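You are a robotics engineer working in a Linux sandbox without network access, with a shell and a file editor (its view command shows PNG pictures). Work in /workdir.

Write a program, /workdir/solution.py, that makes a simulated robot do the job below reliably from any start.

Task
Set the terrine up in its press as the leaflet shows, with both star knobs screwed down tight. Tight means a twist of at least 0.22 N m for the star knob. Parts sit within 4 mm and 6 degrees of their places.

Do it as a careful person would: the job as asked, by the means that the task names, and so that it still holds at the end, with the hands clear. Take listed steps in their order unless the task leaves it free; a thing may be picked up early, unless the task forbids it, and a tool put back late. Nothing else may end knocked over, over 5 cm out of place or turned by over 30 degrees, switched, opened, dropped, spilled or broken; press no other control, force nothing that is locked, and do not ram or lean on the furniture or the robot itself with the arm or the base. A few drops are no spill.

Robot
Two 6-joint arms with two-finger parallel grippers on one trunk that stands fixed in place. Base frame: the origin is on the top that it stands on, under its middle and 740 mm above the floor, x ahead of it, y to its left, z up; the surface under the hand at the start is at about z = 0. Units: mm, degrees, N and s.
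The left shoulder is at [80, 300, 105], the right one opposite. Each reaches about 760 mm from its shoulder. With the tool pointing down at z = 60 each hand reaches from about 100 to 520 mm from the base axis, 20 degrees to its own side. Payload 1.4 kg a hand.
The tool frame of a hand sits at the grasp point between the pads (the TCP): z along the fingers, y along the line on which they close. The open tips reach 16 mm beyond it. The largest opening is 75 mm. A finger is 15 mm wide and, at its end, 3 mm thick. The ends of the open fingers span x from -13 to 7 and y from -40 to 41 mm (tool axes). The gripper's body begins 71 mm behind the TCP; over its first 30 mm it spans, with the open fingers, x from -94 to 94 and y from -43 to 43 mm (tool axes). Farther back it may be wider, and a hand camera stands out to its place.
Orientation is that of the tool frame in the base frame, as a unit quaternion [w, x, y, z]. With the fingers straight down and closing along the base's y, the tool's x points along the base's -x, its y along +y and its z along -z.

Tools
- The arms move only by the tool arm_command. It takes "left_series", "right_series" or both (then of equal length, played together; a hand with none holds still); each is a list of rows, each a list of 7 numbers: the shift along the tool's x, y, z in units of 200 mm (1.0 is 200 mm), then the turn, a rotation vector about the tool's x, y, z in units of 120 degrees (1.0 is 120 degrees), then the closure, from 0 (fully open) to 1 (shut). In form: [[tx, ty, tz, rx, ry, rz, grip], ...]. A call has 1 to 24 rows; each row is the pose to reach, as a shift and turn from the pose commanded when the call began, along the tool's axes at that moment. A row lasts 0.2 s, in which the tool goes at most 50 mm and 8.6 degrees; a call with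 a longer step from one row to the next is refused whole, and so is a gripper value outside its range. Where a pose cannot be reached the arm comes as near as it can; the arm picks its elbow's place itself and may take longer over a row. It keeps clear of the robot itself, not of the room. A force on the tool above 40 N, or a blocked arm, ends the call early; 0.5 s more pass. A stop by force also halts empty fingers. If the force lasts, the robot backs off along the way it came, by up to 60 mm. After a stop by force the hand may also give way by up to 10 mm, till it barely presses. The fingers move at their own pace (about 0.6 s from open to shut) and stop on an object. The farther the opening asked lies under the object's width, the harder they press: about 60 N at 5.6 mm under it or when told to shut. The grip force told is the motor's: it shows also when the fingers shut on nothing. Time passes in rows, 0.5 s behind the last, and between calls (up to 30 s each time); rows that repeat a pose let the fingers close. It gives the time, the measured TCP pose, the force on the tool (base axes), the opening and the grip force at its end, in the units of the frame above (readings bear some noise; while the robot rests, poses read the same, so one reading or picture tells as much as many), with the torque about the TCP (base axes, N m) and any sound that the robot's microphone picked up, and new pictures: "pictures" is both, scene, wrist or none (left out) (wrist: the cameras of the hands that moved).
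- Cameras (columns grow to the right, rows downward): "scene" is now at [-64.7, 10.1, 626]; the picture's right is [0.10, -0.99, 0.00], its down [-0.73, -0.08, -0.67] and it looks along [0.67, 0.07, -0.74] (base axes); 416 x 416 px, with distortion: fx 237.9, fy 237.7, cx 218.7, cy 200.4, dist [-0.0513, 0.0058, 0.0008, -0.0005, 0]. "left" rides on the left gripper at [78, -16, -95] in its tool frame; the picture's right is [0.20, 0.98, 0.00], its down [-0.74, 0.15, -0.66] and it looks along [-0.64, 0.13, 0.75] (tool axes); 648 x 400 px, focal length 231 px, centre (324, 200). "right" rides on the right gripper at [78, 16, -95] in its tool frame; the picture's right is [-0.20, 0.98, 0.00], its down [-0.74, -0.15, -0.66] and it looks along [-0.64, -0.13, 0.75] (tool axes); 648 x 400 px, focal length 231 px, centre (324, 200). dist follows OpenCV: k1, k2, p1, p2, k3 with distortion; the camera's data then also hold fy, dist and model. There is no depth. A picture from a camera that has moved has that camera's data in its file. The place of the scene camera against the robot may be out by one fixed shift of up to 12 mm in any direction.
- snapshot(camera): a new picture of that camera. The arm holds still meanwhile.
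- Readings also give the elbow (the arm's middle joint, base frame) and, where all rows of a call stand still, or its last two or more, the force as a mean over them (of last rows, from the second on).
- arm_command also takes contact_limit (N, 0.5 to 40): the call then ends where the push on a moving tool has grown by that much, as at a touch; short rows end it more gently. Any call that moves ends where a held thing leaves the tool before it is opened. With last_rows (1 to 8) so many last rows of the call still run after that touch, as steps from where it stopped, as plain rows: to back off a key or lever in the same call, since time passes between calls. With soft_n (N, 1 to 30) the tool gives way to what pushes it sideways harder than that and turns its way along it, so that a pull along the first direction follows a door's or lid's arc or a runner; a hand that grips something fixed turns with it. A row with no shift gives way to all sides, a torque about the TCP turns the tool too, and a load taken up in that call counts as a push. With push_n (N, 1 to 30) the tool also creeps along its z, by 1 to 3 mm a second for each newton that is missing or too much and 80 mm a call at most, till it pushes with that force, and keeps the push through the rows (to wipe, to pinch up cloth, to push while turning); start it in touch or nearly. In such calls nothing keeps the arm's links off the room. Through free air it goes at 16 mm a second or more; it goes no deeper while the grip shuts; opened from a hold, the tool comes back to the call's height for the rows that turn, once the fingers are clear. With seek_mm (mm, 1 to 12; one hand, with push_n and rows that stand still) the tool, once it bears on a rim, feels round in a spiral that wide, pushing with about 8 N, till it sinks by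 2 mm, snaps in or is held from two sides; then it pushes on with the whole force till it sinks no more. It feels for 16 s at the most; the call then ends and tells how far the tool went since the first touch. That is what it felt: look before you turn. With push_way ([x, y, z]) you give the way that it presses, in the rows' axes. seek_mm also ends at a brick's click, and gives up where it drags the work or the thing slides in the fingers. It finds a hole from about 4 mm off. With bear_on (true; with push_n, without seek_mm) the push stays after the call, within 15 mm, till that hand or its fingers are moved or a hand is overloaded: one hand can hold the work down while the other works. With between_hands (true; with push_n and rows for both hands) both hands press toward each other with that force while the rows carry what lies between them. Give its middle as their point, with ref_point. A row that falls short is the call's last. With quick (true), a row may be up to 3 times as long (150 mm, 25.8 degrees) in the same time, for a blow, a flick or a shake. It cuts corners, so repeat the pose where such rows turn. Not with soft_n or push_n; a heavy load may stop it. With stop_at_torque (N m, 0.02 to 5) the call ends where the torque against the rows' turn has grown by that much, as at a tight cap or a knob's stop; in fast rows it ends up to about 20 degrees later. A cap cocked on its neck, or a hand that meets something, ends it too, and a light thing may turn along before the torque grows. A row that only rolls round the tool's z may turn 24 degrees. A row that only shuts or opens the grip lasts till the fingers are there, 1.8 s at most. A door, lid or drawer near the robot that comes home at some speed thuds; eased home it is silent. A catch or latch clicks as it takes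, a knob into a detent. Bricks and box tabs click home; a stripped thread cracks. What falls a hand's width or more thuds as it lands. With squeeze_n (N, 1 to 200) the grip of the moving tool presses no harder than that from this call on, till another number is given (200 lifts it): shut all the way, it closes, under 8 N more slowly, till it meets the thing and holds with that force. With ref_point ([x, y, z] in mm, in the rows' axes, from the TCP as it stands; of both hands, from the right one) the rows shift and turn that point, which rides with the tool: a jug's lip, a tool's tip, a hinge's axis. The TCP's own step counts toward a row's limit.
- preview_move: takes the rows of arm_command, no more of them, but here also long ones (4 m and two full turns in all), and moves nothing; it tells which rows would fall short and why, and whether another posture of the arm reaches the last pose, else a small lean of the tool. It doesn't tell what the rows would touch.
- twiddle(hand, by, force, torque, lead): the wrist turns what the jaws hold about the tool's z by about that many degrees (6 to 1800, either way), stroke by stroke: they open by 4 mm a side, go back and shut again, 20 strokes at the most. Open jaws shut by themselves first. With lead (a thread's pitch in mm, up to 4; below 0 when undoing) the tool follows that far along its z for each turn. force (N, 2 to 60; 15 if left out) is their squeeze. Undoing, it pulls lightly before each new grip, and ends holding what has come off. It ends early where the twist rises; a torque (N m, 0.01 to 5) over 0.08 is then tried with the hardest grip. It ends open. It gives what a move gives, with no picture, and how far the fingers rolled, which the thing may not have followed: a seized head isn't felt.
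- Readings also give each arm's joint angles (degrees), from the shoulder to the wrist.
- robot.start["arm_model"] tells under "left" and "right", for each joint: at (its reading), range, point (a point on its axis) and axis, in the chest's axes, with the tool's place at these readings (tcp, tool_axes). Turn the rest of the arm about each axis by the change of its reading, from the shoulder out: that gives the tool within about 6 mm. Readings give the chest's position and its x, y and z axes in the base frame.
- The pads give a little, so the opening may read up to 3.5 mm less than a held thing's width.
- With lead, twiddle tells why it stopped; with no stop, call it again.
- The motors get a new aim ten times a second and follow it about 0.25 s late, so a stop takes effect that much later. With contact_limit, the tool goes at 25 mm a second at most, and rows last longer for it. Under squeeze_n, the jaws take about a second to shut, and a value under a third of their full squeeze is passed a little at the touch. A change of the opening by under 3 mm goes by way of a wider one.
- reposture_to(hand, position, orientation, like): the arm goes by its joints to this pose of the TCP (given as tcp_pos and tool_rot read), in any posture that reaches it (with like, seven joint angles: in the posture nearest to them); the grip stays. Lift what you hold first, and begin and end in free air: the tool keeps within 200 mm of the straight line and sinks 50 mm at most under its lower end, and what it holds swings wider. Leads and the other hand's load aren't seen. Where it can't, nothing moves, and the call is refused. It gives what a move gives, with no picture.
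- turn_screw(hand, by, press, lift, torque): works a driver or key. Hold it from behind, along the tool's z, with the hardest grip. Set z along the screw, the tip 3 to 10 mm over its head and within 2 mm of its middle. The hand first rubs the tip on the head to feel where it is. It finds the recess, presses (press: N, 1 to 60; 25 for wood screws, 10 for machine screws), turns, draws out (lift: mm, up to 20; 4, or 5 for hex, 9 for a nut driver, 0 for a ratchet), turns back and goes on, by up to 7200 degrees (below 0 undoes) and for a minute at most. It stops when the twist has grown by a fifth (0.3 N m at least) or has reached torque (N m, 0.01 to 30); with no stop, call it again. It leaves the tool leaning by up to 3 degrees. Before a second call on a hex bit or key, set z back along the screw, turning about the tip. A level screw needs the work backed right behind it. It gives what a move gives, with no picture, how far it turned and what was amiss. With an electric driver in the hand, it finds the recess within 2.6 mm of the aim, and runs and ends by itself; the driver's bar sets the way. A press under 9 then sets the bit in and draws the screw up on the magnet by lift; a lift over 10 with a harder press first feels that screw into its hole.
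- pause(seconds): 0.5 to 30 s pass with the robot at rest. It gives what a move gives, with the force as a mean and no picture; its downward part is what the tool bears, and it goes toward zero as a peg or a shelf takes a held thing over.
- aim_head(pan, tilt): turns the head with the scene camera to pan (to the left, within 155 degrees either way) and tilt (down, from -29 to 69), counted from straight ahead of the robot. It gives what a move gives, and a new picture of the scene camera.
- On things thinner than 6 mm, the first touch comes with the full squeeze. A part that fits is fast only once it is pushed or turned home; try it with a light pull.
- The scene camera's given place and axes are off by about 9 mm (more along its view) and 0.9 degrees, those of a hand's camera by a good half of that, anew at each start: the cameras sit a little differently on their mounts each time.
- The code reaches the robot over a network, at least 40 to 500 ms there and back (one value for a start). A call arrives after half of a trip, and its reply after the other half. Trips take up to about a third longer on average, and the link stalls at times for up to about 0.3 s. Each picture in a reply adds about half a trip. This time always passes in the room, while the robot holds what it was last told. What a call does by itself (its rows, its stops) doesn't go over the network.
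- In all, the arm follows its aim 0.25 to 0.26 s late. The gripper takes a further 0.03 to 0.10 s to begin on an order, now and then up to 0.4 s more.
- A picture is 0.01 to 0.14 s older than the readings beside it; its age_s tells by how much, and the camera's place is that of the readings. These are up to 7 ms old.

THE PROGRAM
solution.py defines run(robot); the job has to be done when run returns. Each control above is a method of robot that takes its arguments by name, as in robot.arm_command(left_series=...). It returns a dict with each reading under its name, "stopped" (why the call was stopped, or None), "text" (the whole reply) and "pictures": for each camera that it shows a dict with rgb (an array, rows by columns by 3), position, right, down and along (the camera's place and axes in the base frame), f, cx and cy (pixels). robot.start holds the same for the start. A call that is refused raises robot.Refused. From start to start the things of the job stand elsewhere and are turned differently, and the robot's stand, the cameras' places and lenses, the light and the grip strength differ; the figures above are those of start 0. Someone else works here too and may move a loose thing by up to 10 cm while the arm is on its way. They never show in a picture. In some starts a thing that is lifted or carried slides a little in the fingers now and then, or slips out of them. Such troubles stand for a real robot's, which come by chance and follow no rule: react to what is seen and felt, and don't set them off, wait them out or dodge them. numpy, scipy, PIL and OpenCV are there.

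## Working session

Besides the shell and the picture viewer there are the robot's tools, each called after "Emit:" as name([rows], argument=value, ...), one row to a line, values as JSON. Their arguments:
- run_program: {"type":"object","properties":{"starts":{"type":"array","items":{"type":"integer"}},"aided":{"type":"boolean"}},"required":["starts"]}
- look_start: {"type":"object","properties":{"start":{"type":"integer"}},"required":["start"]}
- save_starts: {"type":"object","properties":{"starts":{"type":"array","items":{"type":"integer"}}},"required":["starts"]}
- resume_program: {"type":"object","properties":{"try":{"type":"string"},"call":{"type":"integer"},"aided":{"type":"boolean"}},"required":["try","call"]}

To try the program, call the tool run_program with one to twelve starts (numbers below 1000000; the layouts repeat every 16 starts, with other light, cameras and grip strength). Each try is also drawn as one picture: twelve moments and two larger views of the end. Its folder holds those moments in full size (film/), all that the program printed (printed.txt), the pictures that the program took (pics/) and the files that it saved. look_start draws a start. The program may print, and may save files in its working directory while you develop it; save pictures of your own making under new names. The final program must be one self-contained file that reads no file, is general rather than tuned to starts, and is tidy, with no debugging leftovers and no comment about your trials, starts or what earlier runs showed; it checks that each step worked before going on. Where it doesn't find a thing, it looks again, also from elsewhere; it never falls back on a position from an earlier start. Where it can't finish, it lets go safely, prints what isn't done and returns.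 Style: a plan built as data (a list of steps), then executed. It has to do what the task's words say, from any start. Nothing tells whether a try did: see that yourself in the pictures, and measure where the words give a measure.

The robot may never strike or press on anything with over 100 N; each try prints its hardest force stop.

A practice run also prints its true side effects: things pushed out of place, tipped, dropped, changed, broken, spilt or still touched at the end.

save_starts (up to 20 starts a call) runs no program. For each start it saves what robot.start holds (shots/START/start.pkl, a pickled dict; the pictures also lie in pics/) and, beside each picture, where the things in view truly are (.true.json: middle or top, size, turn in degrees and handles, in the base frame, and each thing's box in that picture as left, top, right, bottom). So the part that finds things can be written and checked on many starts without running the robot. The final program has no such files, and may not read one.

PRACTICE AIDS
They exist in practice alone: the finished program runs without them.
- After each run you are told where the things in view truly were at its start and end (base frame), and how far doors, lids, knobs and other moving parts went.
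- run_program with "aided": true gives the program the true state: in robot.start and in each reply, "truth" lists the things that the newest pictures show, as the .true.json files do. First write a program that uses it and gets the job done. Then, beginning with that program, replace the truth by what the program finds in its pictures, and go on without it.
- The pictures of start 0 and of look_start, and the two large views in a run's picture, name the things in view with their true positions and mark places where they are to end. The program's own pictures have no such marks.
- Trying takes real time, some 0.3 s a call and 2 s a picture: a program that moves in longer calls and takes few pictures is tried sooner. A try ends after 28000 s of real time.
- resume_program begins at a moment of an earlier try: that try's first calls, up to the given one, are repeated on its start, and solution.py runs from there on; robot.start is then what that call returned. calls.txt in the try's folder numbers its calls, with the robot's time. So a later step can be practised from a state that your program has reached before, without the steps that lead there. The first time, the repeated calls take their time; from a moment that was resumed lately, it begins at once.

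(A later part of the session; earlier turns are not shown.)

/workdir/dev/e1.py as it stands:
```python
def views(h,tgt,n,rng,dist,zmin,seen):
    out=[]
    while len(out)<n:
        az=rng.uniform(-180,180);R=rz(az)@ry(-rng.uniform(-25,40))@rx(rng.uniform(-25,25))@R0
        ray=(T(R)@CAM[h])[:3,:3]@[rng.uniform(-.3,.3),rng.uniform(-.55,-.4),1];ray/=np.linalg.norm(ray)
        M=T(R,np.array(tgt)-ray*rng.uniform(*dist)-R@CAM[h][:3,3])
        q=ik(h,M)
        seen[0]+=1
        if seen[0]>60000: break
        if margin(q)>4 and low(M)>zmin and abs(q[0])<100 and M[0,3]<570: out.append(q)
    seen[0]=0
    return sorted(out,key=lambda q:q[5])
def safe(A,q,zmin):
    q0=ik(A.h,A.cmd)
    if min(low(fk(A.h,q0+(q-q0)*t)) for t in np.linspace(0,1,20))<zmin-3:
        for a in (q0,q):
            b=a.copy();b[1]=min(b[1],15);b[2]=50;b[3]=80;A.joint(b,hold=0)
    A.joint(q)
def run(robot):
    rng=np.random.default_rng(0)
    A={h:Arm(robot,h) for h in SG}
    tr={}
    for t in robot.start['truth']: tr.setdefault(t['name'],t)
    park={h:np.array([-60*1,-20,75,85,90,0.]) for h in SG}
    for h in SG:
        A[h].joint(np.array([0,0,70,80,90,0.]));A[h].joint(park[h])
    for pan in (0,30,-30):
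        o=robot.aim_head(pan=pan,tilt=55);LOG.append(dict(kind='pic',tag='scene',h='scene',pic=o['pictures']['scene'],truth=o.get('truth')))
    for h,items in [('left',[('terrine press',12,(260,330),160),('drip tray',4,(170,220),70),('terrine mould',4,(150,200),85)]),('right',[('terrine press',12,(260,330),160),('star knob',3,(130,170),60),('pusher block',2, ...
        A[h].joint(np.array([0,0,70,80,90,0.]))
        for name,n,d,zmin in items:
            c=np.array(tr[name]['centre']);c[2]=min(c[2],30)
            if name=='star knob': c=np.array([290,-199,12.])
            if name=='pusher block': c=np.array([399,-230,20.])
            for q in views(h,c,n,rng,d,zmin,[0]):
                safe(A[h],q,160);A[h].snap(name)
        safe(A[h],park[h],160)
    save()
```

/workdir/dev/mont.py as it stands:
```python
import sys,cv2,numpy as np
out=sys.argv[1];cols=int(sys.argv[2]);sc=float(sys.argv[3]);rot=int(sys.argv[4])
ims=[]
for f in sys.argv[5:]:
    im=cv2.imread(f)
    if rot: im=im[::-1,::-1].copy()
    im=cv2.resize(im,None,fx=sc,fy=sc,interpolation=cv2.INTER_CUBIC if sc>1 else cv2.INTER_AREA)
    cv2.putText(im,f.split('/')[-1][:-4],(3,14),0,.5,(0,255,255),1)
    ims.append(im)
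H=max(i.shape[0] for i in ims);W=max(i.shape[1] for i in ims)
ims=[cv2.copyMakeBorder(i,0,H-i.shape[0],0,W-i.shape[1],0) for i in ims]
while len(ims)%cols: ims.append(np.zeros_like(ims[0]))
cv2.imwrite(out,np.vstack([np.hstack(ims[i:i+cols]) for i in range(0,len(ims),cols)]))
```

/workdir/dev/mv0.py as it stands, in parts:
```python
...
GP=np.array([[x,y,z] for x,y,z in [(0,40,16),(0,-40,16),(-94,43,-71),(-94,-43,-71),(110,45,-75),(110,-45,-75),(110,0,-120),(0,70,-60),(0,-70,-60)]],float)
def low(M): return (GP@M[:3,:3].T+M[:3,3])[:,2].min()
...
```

```bash
cd /workdir; grep -E "^!!|out of reach" runs/003_start0/printed.txt | head -30; cd dev; python3 -c "
from base import *
L=pickle.load(open('../runs/003_start0/log.pkl','rb'))
for e in L:
    if e['kind']=='move': print(e['h'][0],e['qc'].round(0) if e['qc'] is not None else None,(e['q']-e['qc']).round(1) if e['qc'] is not None else None,(e['tcp'][:3,3]-e['cmd'][:3,3]).round(1))
    else: print('   pic',e['tag'])
" | head -70; ls ../runs/003_start0/pics/*.png | wc -l
```

```text
!! time_s: 63.8
left hand out of reach, approached as far as the arm can: row 5 (row 5: joint 4 at its end (1 is at the shoulder); short by 20.0 mm and 7.0 degrees)
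!! time_s: 65.1
left hand out of reach, approached as far as the arm can: row 1 (row 1: joint 4 at its end (1 is at the shoulder); short by 27.0 mm and 8.0 degrees)
!! time_s: 66.0
left hand out of reach, approached as far as the arm can: row 1 (row 1: joint 4 at its end (1 is at the shoulder); short by 16.0 mm and 7.0 degrees)
!! time_s: 67.0
left hand out of reach, approached as far as the arm can: row 1 (row 1: joint 4 at its end (1 is at the shoulder); short by 17.0 mm and 6.0 degrees)
!! time_s: 68.3
left hand out of reach, approached as far as the arm can: row 1 (row 1: joint 4 at its end (1 is at the shoulder); short by 26.0 mm and 8.0 degrees)
!! time_s: 69.3
left hand out of reach, approached as far as the arm can: row 1 (row 1: joint 4 at its end (1 is at the shoulder); short by 14.0 mm and 7.0 degrees)
!! time_s: 70.5
left hand out of reach, approached as far as the arm can: row 1 (row 1: joint 4 at its end (1 is at the shoulder); short by 16.0 mm and 6.0 degrees)
!! time_s: 71.8
left hand out of reach, approached as far as the arm can: row 1 (row 1: joint 4 at its end (1 is at the shoulder); short by 26.0 mm and 8.0 degrees)
!! time_s: 72.8
left hand out of reach, approached as far as the arm can: row 1 (row 1: joint 4 at its end (1 is at the shoulder); short by 15.0 mm and 5.0 degrees)
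!! time_s: 74.0
left hand out of reach, approached as far as the arm can: row 1 (row 1: joint 4 at its end (1 is at the shoulder); short by 16.0 mm and 4.0 degrees)
!! time_s: 75.3
left hand out of reach, approached as far as the arm can: row 1 (row 1: joint 4 at its end (1 is at the shoulder); short by 25.0 mm and 8.0 degrees)
!! time_s: 76.3
left hand out of reach, approached as far as the arm can: row 1 (row 1: joint 4 at its end (1 is at the shoulder); short by 15.0 mm and 5.0 degrees)
!! time_s: 77.3
left hand out of reach, approached as far as the arm can: row 1 (row 1: joint 4 at its end (1 is at the shoulder); short by 16.0 mm and 4.0 degrees)
!! time_s: 78.6
left hand out of reach, approached as far as the arm can: row 1 (row 1: joint 4 at its end (1 is at the shoulder); short by 25.0 mm and 8.0 degrees)
!! time_s: 79.6
left hand out of reach, approached as far as the arm can: row 1 (row 1: joint 4 at its end (1 is at the shoulder); short by 15.0 mm and 6.0 degrees)
l [-0.  0. 70. 80. 90.  0.] [ 0.3  0.5  0.3 -0.4 -0.1  0.4] [ 2.6 -2.3 -3.6]
l [-60. -20.  75.  85.  90.  -0.] [ 0.2  0.4 -0.7 -0.2  0.3  0.1] [1.2 2.5 2.8]
r [ 0.  0. 70. 80. 90. -0.] [ 0.2  0.3  0.5 -0.1 -0.1  0.6] [ 0.5  1.9 -4.2]
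r [-60. -20.  75.  85.  90.  -0.] [ 0.   0.4 -0.2 -0.8  0.1  0.4] [ 2.3 -3.9  1.5]
   pic scene
   pic scene
   pic scene
l [-0.  0. 70. 80. 90. -0.] [-0.2 -0.9  1.3  0.1 -0.3 -0.1] [-5.4  0.3 -2. ]
l [  44.   -1.   92.   66.   88. -107.] [-0.3 -0.1 -0.6  0.3  0.1  0.5] [1.1 2.  3.7]
   pic terrine press
l [ 28.  19.  64.  80.  75. -65.] [ 0.3 -0.7  0.7 -0.4  0.5 -0.2] [-1.1  0.1  1.1]
   pic terrine press
l [ 43.   8.  82.  69.  82. -62.] [-0.4  0.3 -0.  -0.  -0.6 -0.6] [ 1.2 -0.2 -2.2]
   pic terrine press
l [ 38.   9.  78.  74.  74. -54.] [ 0.5  0.4  0.6 -0.4  0.6 -0.3] [-0.4 -0.8 -4.9]
   pic terrine press
l [ 45.   7.  81.  71.  81. -32.] [-0.3  0.7 -0.4  0.4 -0.4 -0.4] [ 1.3  0.4 -2.3]
   pic terrine press
l [26. -8. 98. 59. 63. -8.] [ 0.3  0.6 -0.6  0.4  0.5 -0.3] [ 1.6 -0.6 -0.8]
   pic terrine press
l [ 50.  -6.  98.  55. 100.  10.] [-0.3 -0.5  0.4  0.5 -0.5 -0.2] [-2.4  2.8 -0.5]
   pic terrine press
l [40.  2. 86. 68. 98. 17.] [ 0.5 -0.3  0.7 -0.3  0.5 -0.3] [-1.4  0.1 -0.9]
   pic terrine press
l [ 57. -15. 106.  58. 111.  30.] [-0.5  0.1  0.  -0.2 -0.8 -0.6] [ 0.8 -0.  -0.8]
   pic terrine press
l [ 55.  17.  72.  77. 117.  63.] [ 0.3 -1.2  1.7 -1.2 -0.5 -0.5] [-3.3 -0.4 -0.6]
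   pic terrine press
l [ 37.  12.  75.  75.  95. 104.] [ 0.4  1.  -0.6  0.5  0.6 -0.6] [ 0.4 -1.3 -4.1]
   pic terrine press
l [ 34.  11.  77.  76.  91. 105.] [ 0.3  0.8 -0.6 -0.1  0.4 -0.6] [ 1.4 -2.5 -3. ]
   pic terrine press
l [ 34.  11.  50.  80.  91. 105.] [ 0.1  0.4  0.2  0.   0.1 -0.1] [ 1.2 -1.2 -4. ]
l [-2.  1. 50. 80. 77.  7.] [ 0.5  0.4  0.  -0.   0.4  0.6] [ 1.4 -1.9 -2.1]
l [ -2.   1. 110.  61.  77.   7.] [ 0.1 -0.  -0.5  0.3  0.1  0.4] [ 0.9 -0.5  2.3]
   pic drip tray
l [-2.  1. 50. 80. 77.  7.] [ 0.1  0.2  0.4 -0.4  0.2  0.2] [ 2.3 -0.5 -2. ]
l [-177.   -6.   58.  216.   84. -153.] [ 179.2  -30.7   -7.7 -136.1   10.9  179.5] [ 3.3 -0.9 -0.2]
l [-156.  -11.   69.  197.   86. -132.] [ 180.   -33.6   -6.5 -109.9    8.6  180. ] [0. 0. 0.]
   pic drip tray
l [-156.  -11.   69.  196.   86. -132.] [ 179.7  -33.5   -6.3 -108.9    8.4  179.9] [0. 0. 0.]
l [-155.  -12.   70.  195.   86. -131.] [ 179.9  -33.6   -6.4 -107.9    8.6  180.1] [0. 0. 0.]
l [-155.  -12.   71.  195.   86. -130.] [ 179.9  -33.9   -6.2 -107.2    8.3  180. ] [0. 0. 0.]
   pic drip tray
l [-155.  -12.   72.  193.   86. -130.] [ 180.   -34.2   -6.2 -106.     8.1  180. ] [0. 0. 0.]
l [-154.  -12.   72.  193.   86. -130.] [ 180.   -34.1   -6.  -105.6    8.2  180.1] [0. 0. 0.]
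l [-153.  -13.   74.  192.   86. -128.] [ 180.1  -34.8   -6.1 -104.     7.6  180.1] [0. 0. 0.]
   pic drip tray
l [-153.  -13.   74.  191.   86. -128.] [ 179.8  -34.7   -6.  -103.7    7.7  179.9] [0. 0. 0.]
l [-153.  -13.   74.  191.   86. -128.] [ 180.3  -34.5   -5.8 -103.1    7.6  180. ] [0. 0. 0.]
l [-151.  -14.   75.  189.   86. -127.] [ 180.1  -35.    -5.9 -101.7    8.2  180. ] [0. 0. 0.]
   pic terrine mould
l [-151.  -14.   76.  188.   86. -127.] [ 180.1  -35.2   -5.8 -100.8    8.3  180. ] [0. 0. 0.]
l [-150.  -14.   77.  188.   86. -127.] [ 179.9  -35.3   -5.8 -100.4    8.5  179.9] [0. 0. 0.]
l [-150.  -14.   77.  188.   86. -127.] [ 179.9  -35.6   -5.8 -100.2    8.1  180. ] [0. 0. 0.]
   pic terrine mould
l [-150.  -14.   78.  187.   86. -127.] [179.9 -35.4  -5.8 -99.6   8.1 179.9] [0. 0. 0.]
l [-149.  -15.   78.  186.   86. -126.] [179.9 -35.8  -5.7 -98.7   8.5 179.9] [0. 0. 0.]
l [-149.  -15.   79.  186.   86. -126.] [179.9 -35.9  -5.7 -98.    8.3 180. ] [0. 0. 0.]
   pic terrine mould
l [-149.  -15.   80.  185.   86. -126.] [179.8 -36.1  -5.5 -97.4   7.9 179.8] [0. 0. 0.]
l [-149.  -15.   80.  185.   86. -126.] [179.8 -36.   -5.6 -96.9   7.4 179.9] [0. 0. 0.]
l [-148.  -16.   81.  184.   86. -125.] [180.  -36.3  -5.4 -96.4   7.6 180. ] [0. 0. 0.]
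   pic terrine mould
l [-148.  -16.   81.  183.   86. -125.] [180.  -36.3  -5.5 -95.9   8.2 180. ] [0. 0. 0.]
r [ 0.  0. 70. 80. 90. -0.] [-0.3 -0.3  0.5  0.6 -0.4 -0.6] [-4.1 -0.6 -1.6]
r [ 46.  25.  61.  75.  88. -82.] [-0.1 -0.6  0.6 -0.   0.2  0.4] [-0.9 -3.1  1.6]
   pic terrine press
r [ 51.  23.  60.  77. 103. -30.] [-0.2  0.6  0.3 -0.5 -0.4 -0.4] [ 1.9  1.2 -5.3]
   pic terrine press
47Exception ignored on flushing sys.stdout:
BrokenPipeError: [Errno 32] Broken pipe
```

```bash
cd /workdir; ls runs/003_start0/pics/*.png | xargs -n1 basename | tr '\n' ' '; python3 dev/mont.py v/a.png 3 1 1 $(ls runs/003_start0/pics/*_left.png | sed -n 2,13p)
```

```text
000_left.png 000_right.png 000_scene.png 007_scene.png 008_scene.png 009_scene.png 013_left.png 015_left.png 018_left.png 020_left.png 022_left.png 025_left.png 027_left.png 029_left.png 032_left.png 034_left.png 037_left.png 039_left.png 044_left.png 049_left.png 054_left.png 059_left.png 063_left.png 068_left.png 072_left.png 077_left.png 082_right.png 085_right.png 087_right.png 090_right.png 092_right.png 094_right.png 097_right.png 099_right.png 101_right.png 104_right.png 106_right.png 111_right.png 116_right.png 121_right.png 126_right.png 130_right.png 134_right.png 139_right.png 143_right.png 148_right.png 152_right.png 
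```

View /workdir/v/a.png

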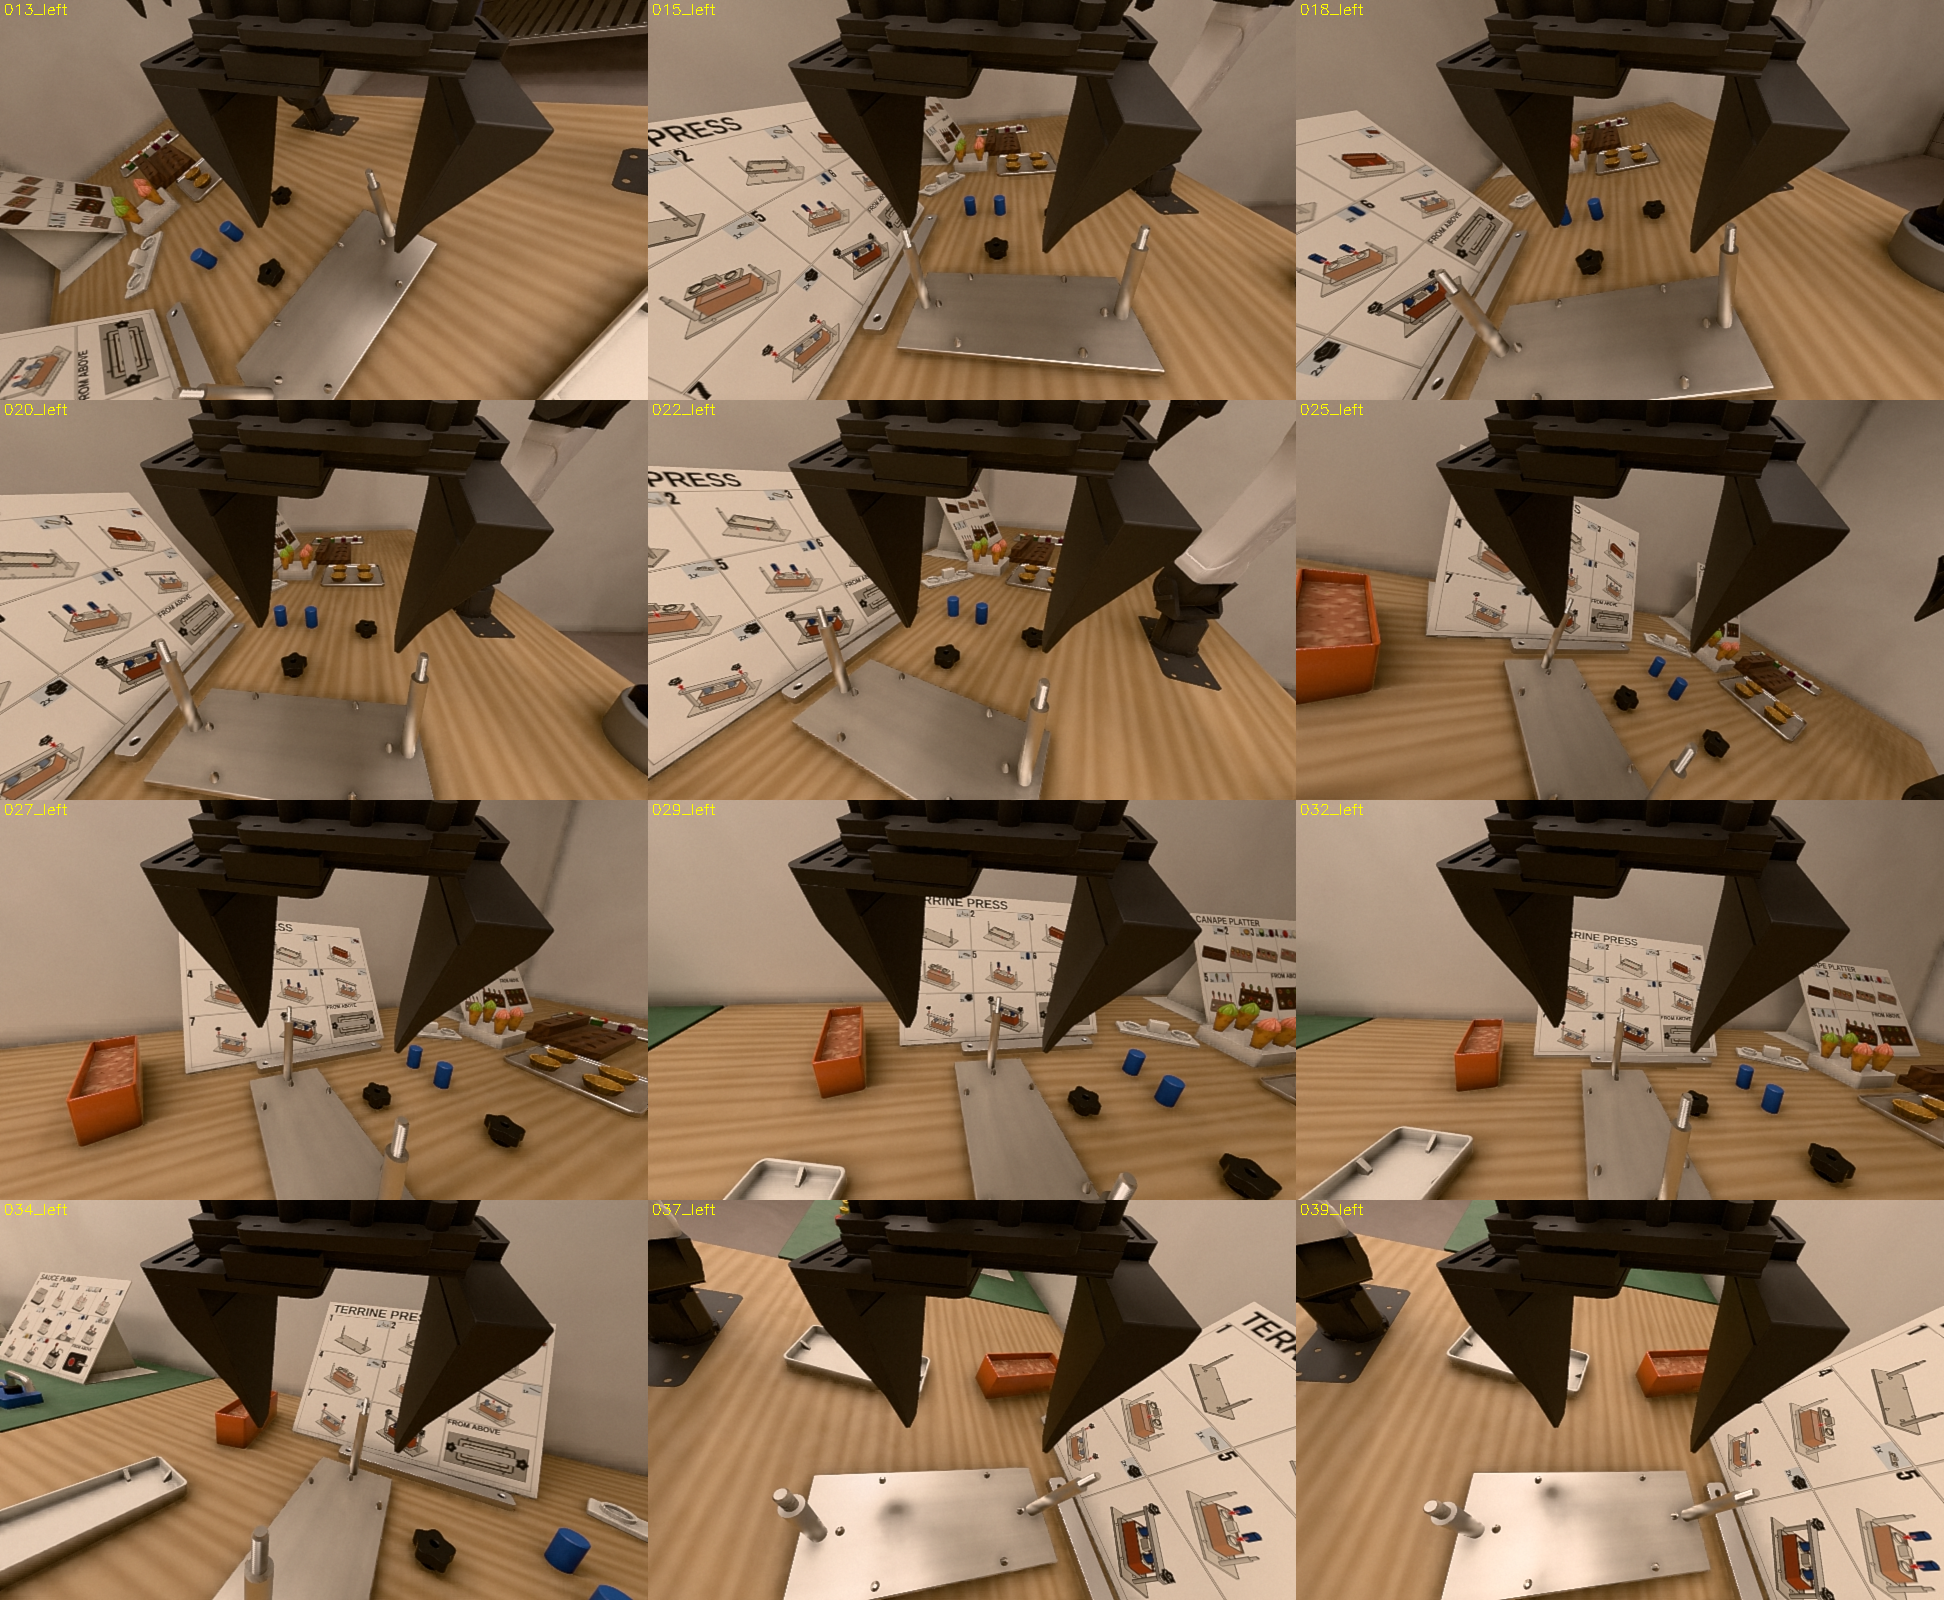

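```bash
cd /workdir; python3 - <<'E'
s=open('dev/e1.py').read()
s=s.replace("b[1]=min(b[1],15);b[2]=50;b[3]=80","b[1]=10;b[2]=65;b[3]=65;b[4]=90")
s=s.replace("[('terrine press',12,(260,330),160),('drip tray',4,(170,220),70),('terrine mould',4,(150,200),85)]","[('drip tray',6,(170,220),50),('terrine mould',6,(150,200),75)]")
s=s.replace("[('terrine press',12,(260,330),160),('star knob',3,(130,170),60),('pusher block',2,(130,170),60),('pressing plate',4,(160,220),110)]","[('star knob',4,(120,150),32),('pusher block',2,(130,170),50),('pressing plate',6,(150,190),50),('bridge bar',3,(180,230),50)]")
s=s.replace("low(M)>zmin and","low(M)>zmin and ok(M) and")
s=s.replace("def views","""def ok(M):
    P=np.vstack([GP,[[-44,0,-166],[-44,0,-240],[0,0,-80],[50,0,-80]]])@M[:3,:3].T+M[:3,3]
    if ((abs(P[:,1]-17)<70)&(P[:,0]<560)&(P[:,2]<170)).any(): return False
    if ((P[:,1]<-465)&(P[:,2]<125)).any(): return False
    if ((abs(P[:,1]+80)<230)&(P[:,0]>555+P[:,2]*.3)).any(): return False
    return True
def views""")
open('dev/e1.py','w').write(s)
E
cat dev/base.py dev/mv0.py dev/e1.py > solution.py
```

```text
(no output)
```

Emit:
run_program(starts=[0], aided=true)

```text
start 0: the program ran to its end; ended at 236 s after 124 calls; force stops 0; side effects: none; picture: runs/004_start0/film.png
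truly, at the start (base frame, mm): terrine press middle [380.0, 17.0, 67.0], turned -2.0 degrees; drip tray middle [287.0, 258.0, 10.0], turned 164.0 degrees; terrine mould middle [557.0, 241.0, 30.0], turned -169.0 degrees; pressing plate middle [565.0, -399.0, 18.0], turned 59.0 degrees; bridge bar middle [553.0, -83.0, 6.0], turned -92.0 degrees; pusher block middle [465.0, -233.0, 20.0], turned -140.0 degrees; pusher block middle [399.0, -230.0, 20.0], turned 143.0 degrees; star knob middle [405.0, -93.0, 12.0], turned -155.0 degrees; star knob middle [290.0, -199.0, 12.0], turned -136.0 degrees; tart shell middle [357.0, -487.0, 12.0], turned 124.0 degrees; salmon cone middle [463.0, -518.0, 49.0], turned 90.0 degrees; tart shell middle [277.0, -487.0, 12.0], turned 90.0 degrees; avocado cone middle [527.0, -518.0, 49.0], turned 90.0 degrees; pastry tray middle [317.0, -527.0, 6.0], turned -90.0 degrees; cone stand middle [495.0, -550.0, 15.0], turned -90.0 degrees; tart shell middle [357.0, -567.0, 12.0], turned 141.0 degrees
truly, at the end (base frame, mm): terrine press middle [380.0, 17.0, 67.0], turned -2.0 degrees; drip tray middle [304.0, 355.0, 10.0], turned 163.0 degrees; terrine mould middle [557.0, 241.0, 30.0], turned -169.0 degrees; pressing plate middle [565.0, -399.0, 18.0], turned 59.0 degrees; bridge bar middle [553.0, -83.0, 6.0], turned -92.0 degrees; pusher block middle [465.0, -233.0, 20.0], turned -140.0 degrees; pusher block middle [399.0, -230.0, 20.0], turned 143.0 degrees; star knob middle [405.0, -93.0, 12.0], turned -155.0 degrees; star knob middle [290.0, -199.0, 12.0], turned -136.0 degrees; tart shell middle [277.0, -567.0, 12.0], turned 107.0 degrees; pastry tray middle [317.0, -527.0, 6.0], turned -90.0 degrees; tart shell middle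 [357.0, -487.0, 12.0], turned 124.0 degrees; salmon cone middle [463.0, -518.0, 49.0], turned 90.0 degrees; pump spout middle [405.0, 652.0, 36.0], turned -90.0 degrees; salmon cone middle [463.0, -582.0, 49.0], turned 90.0 degrees
```

```bash
cd /workdir; python3 dev/mont.py v/a.png 3 1 1 $(ls runs/004_start0/pics/*_left.png | sed -n 2,13p); python3 dev/mont.py v/b.png 3 1 1 $(ls runs/004_start0/pics/*_right.png | sed -n 2,16p)
```

```text
(no output)
```

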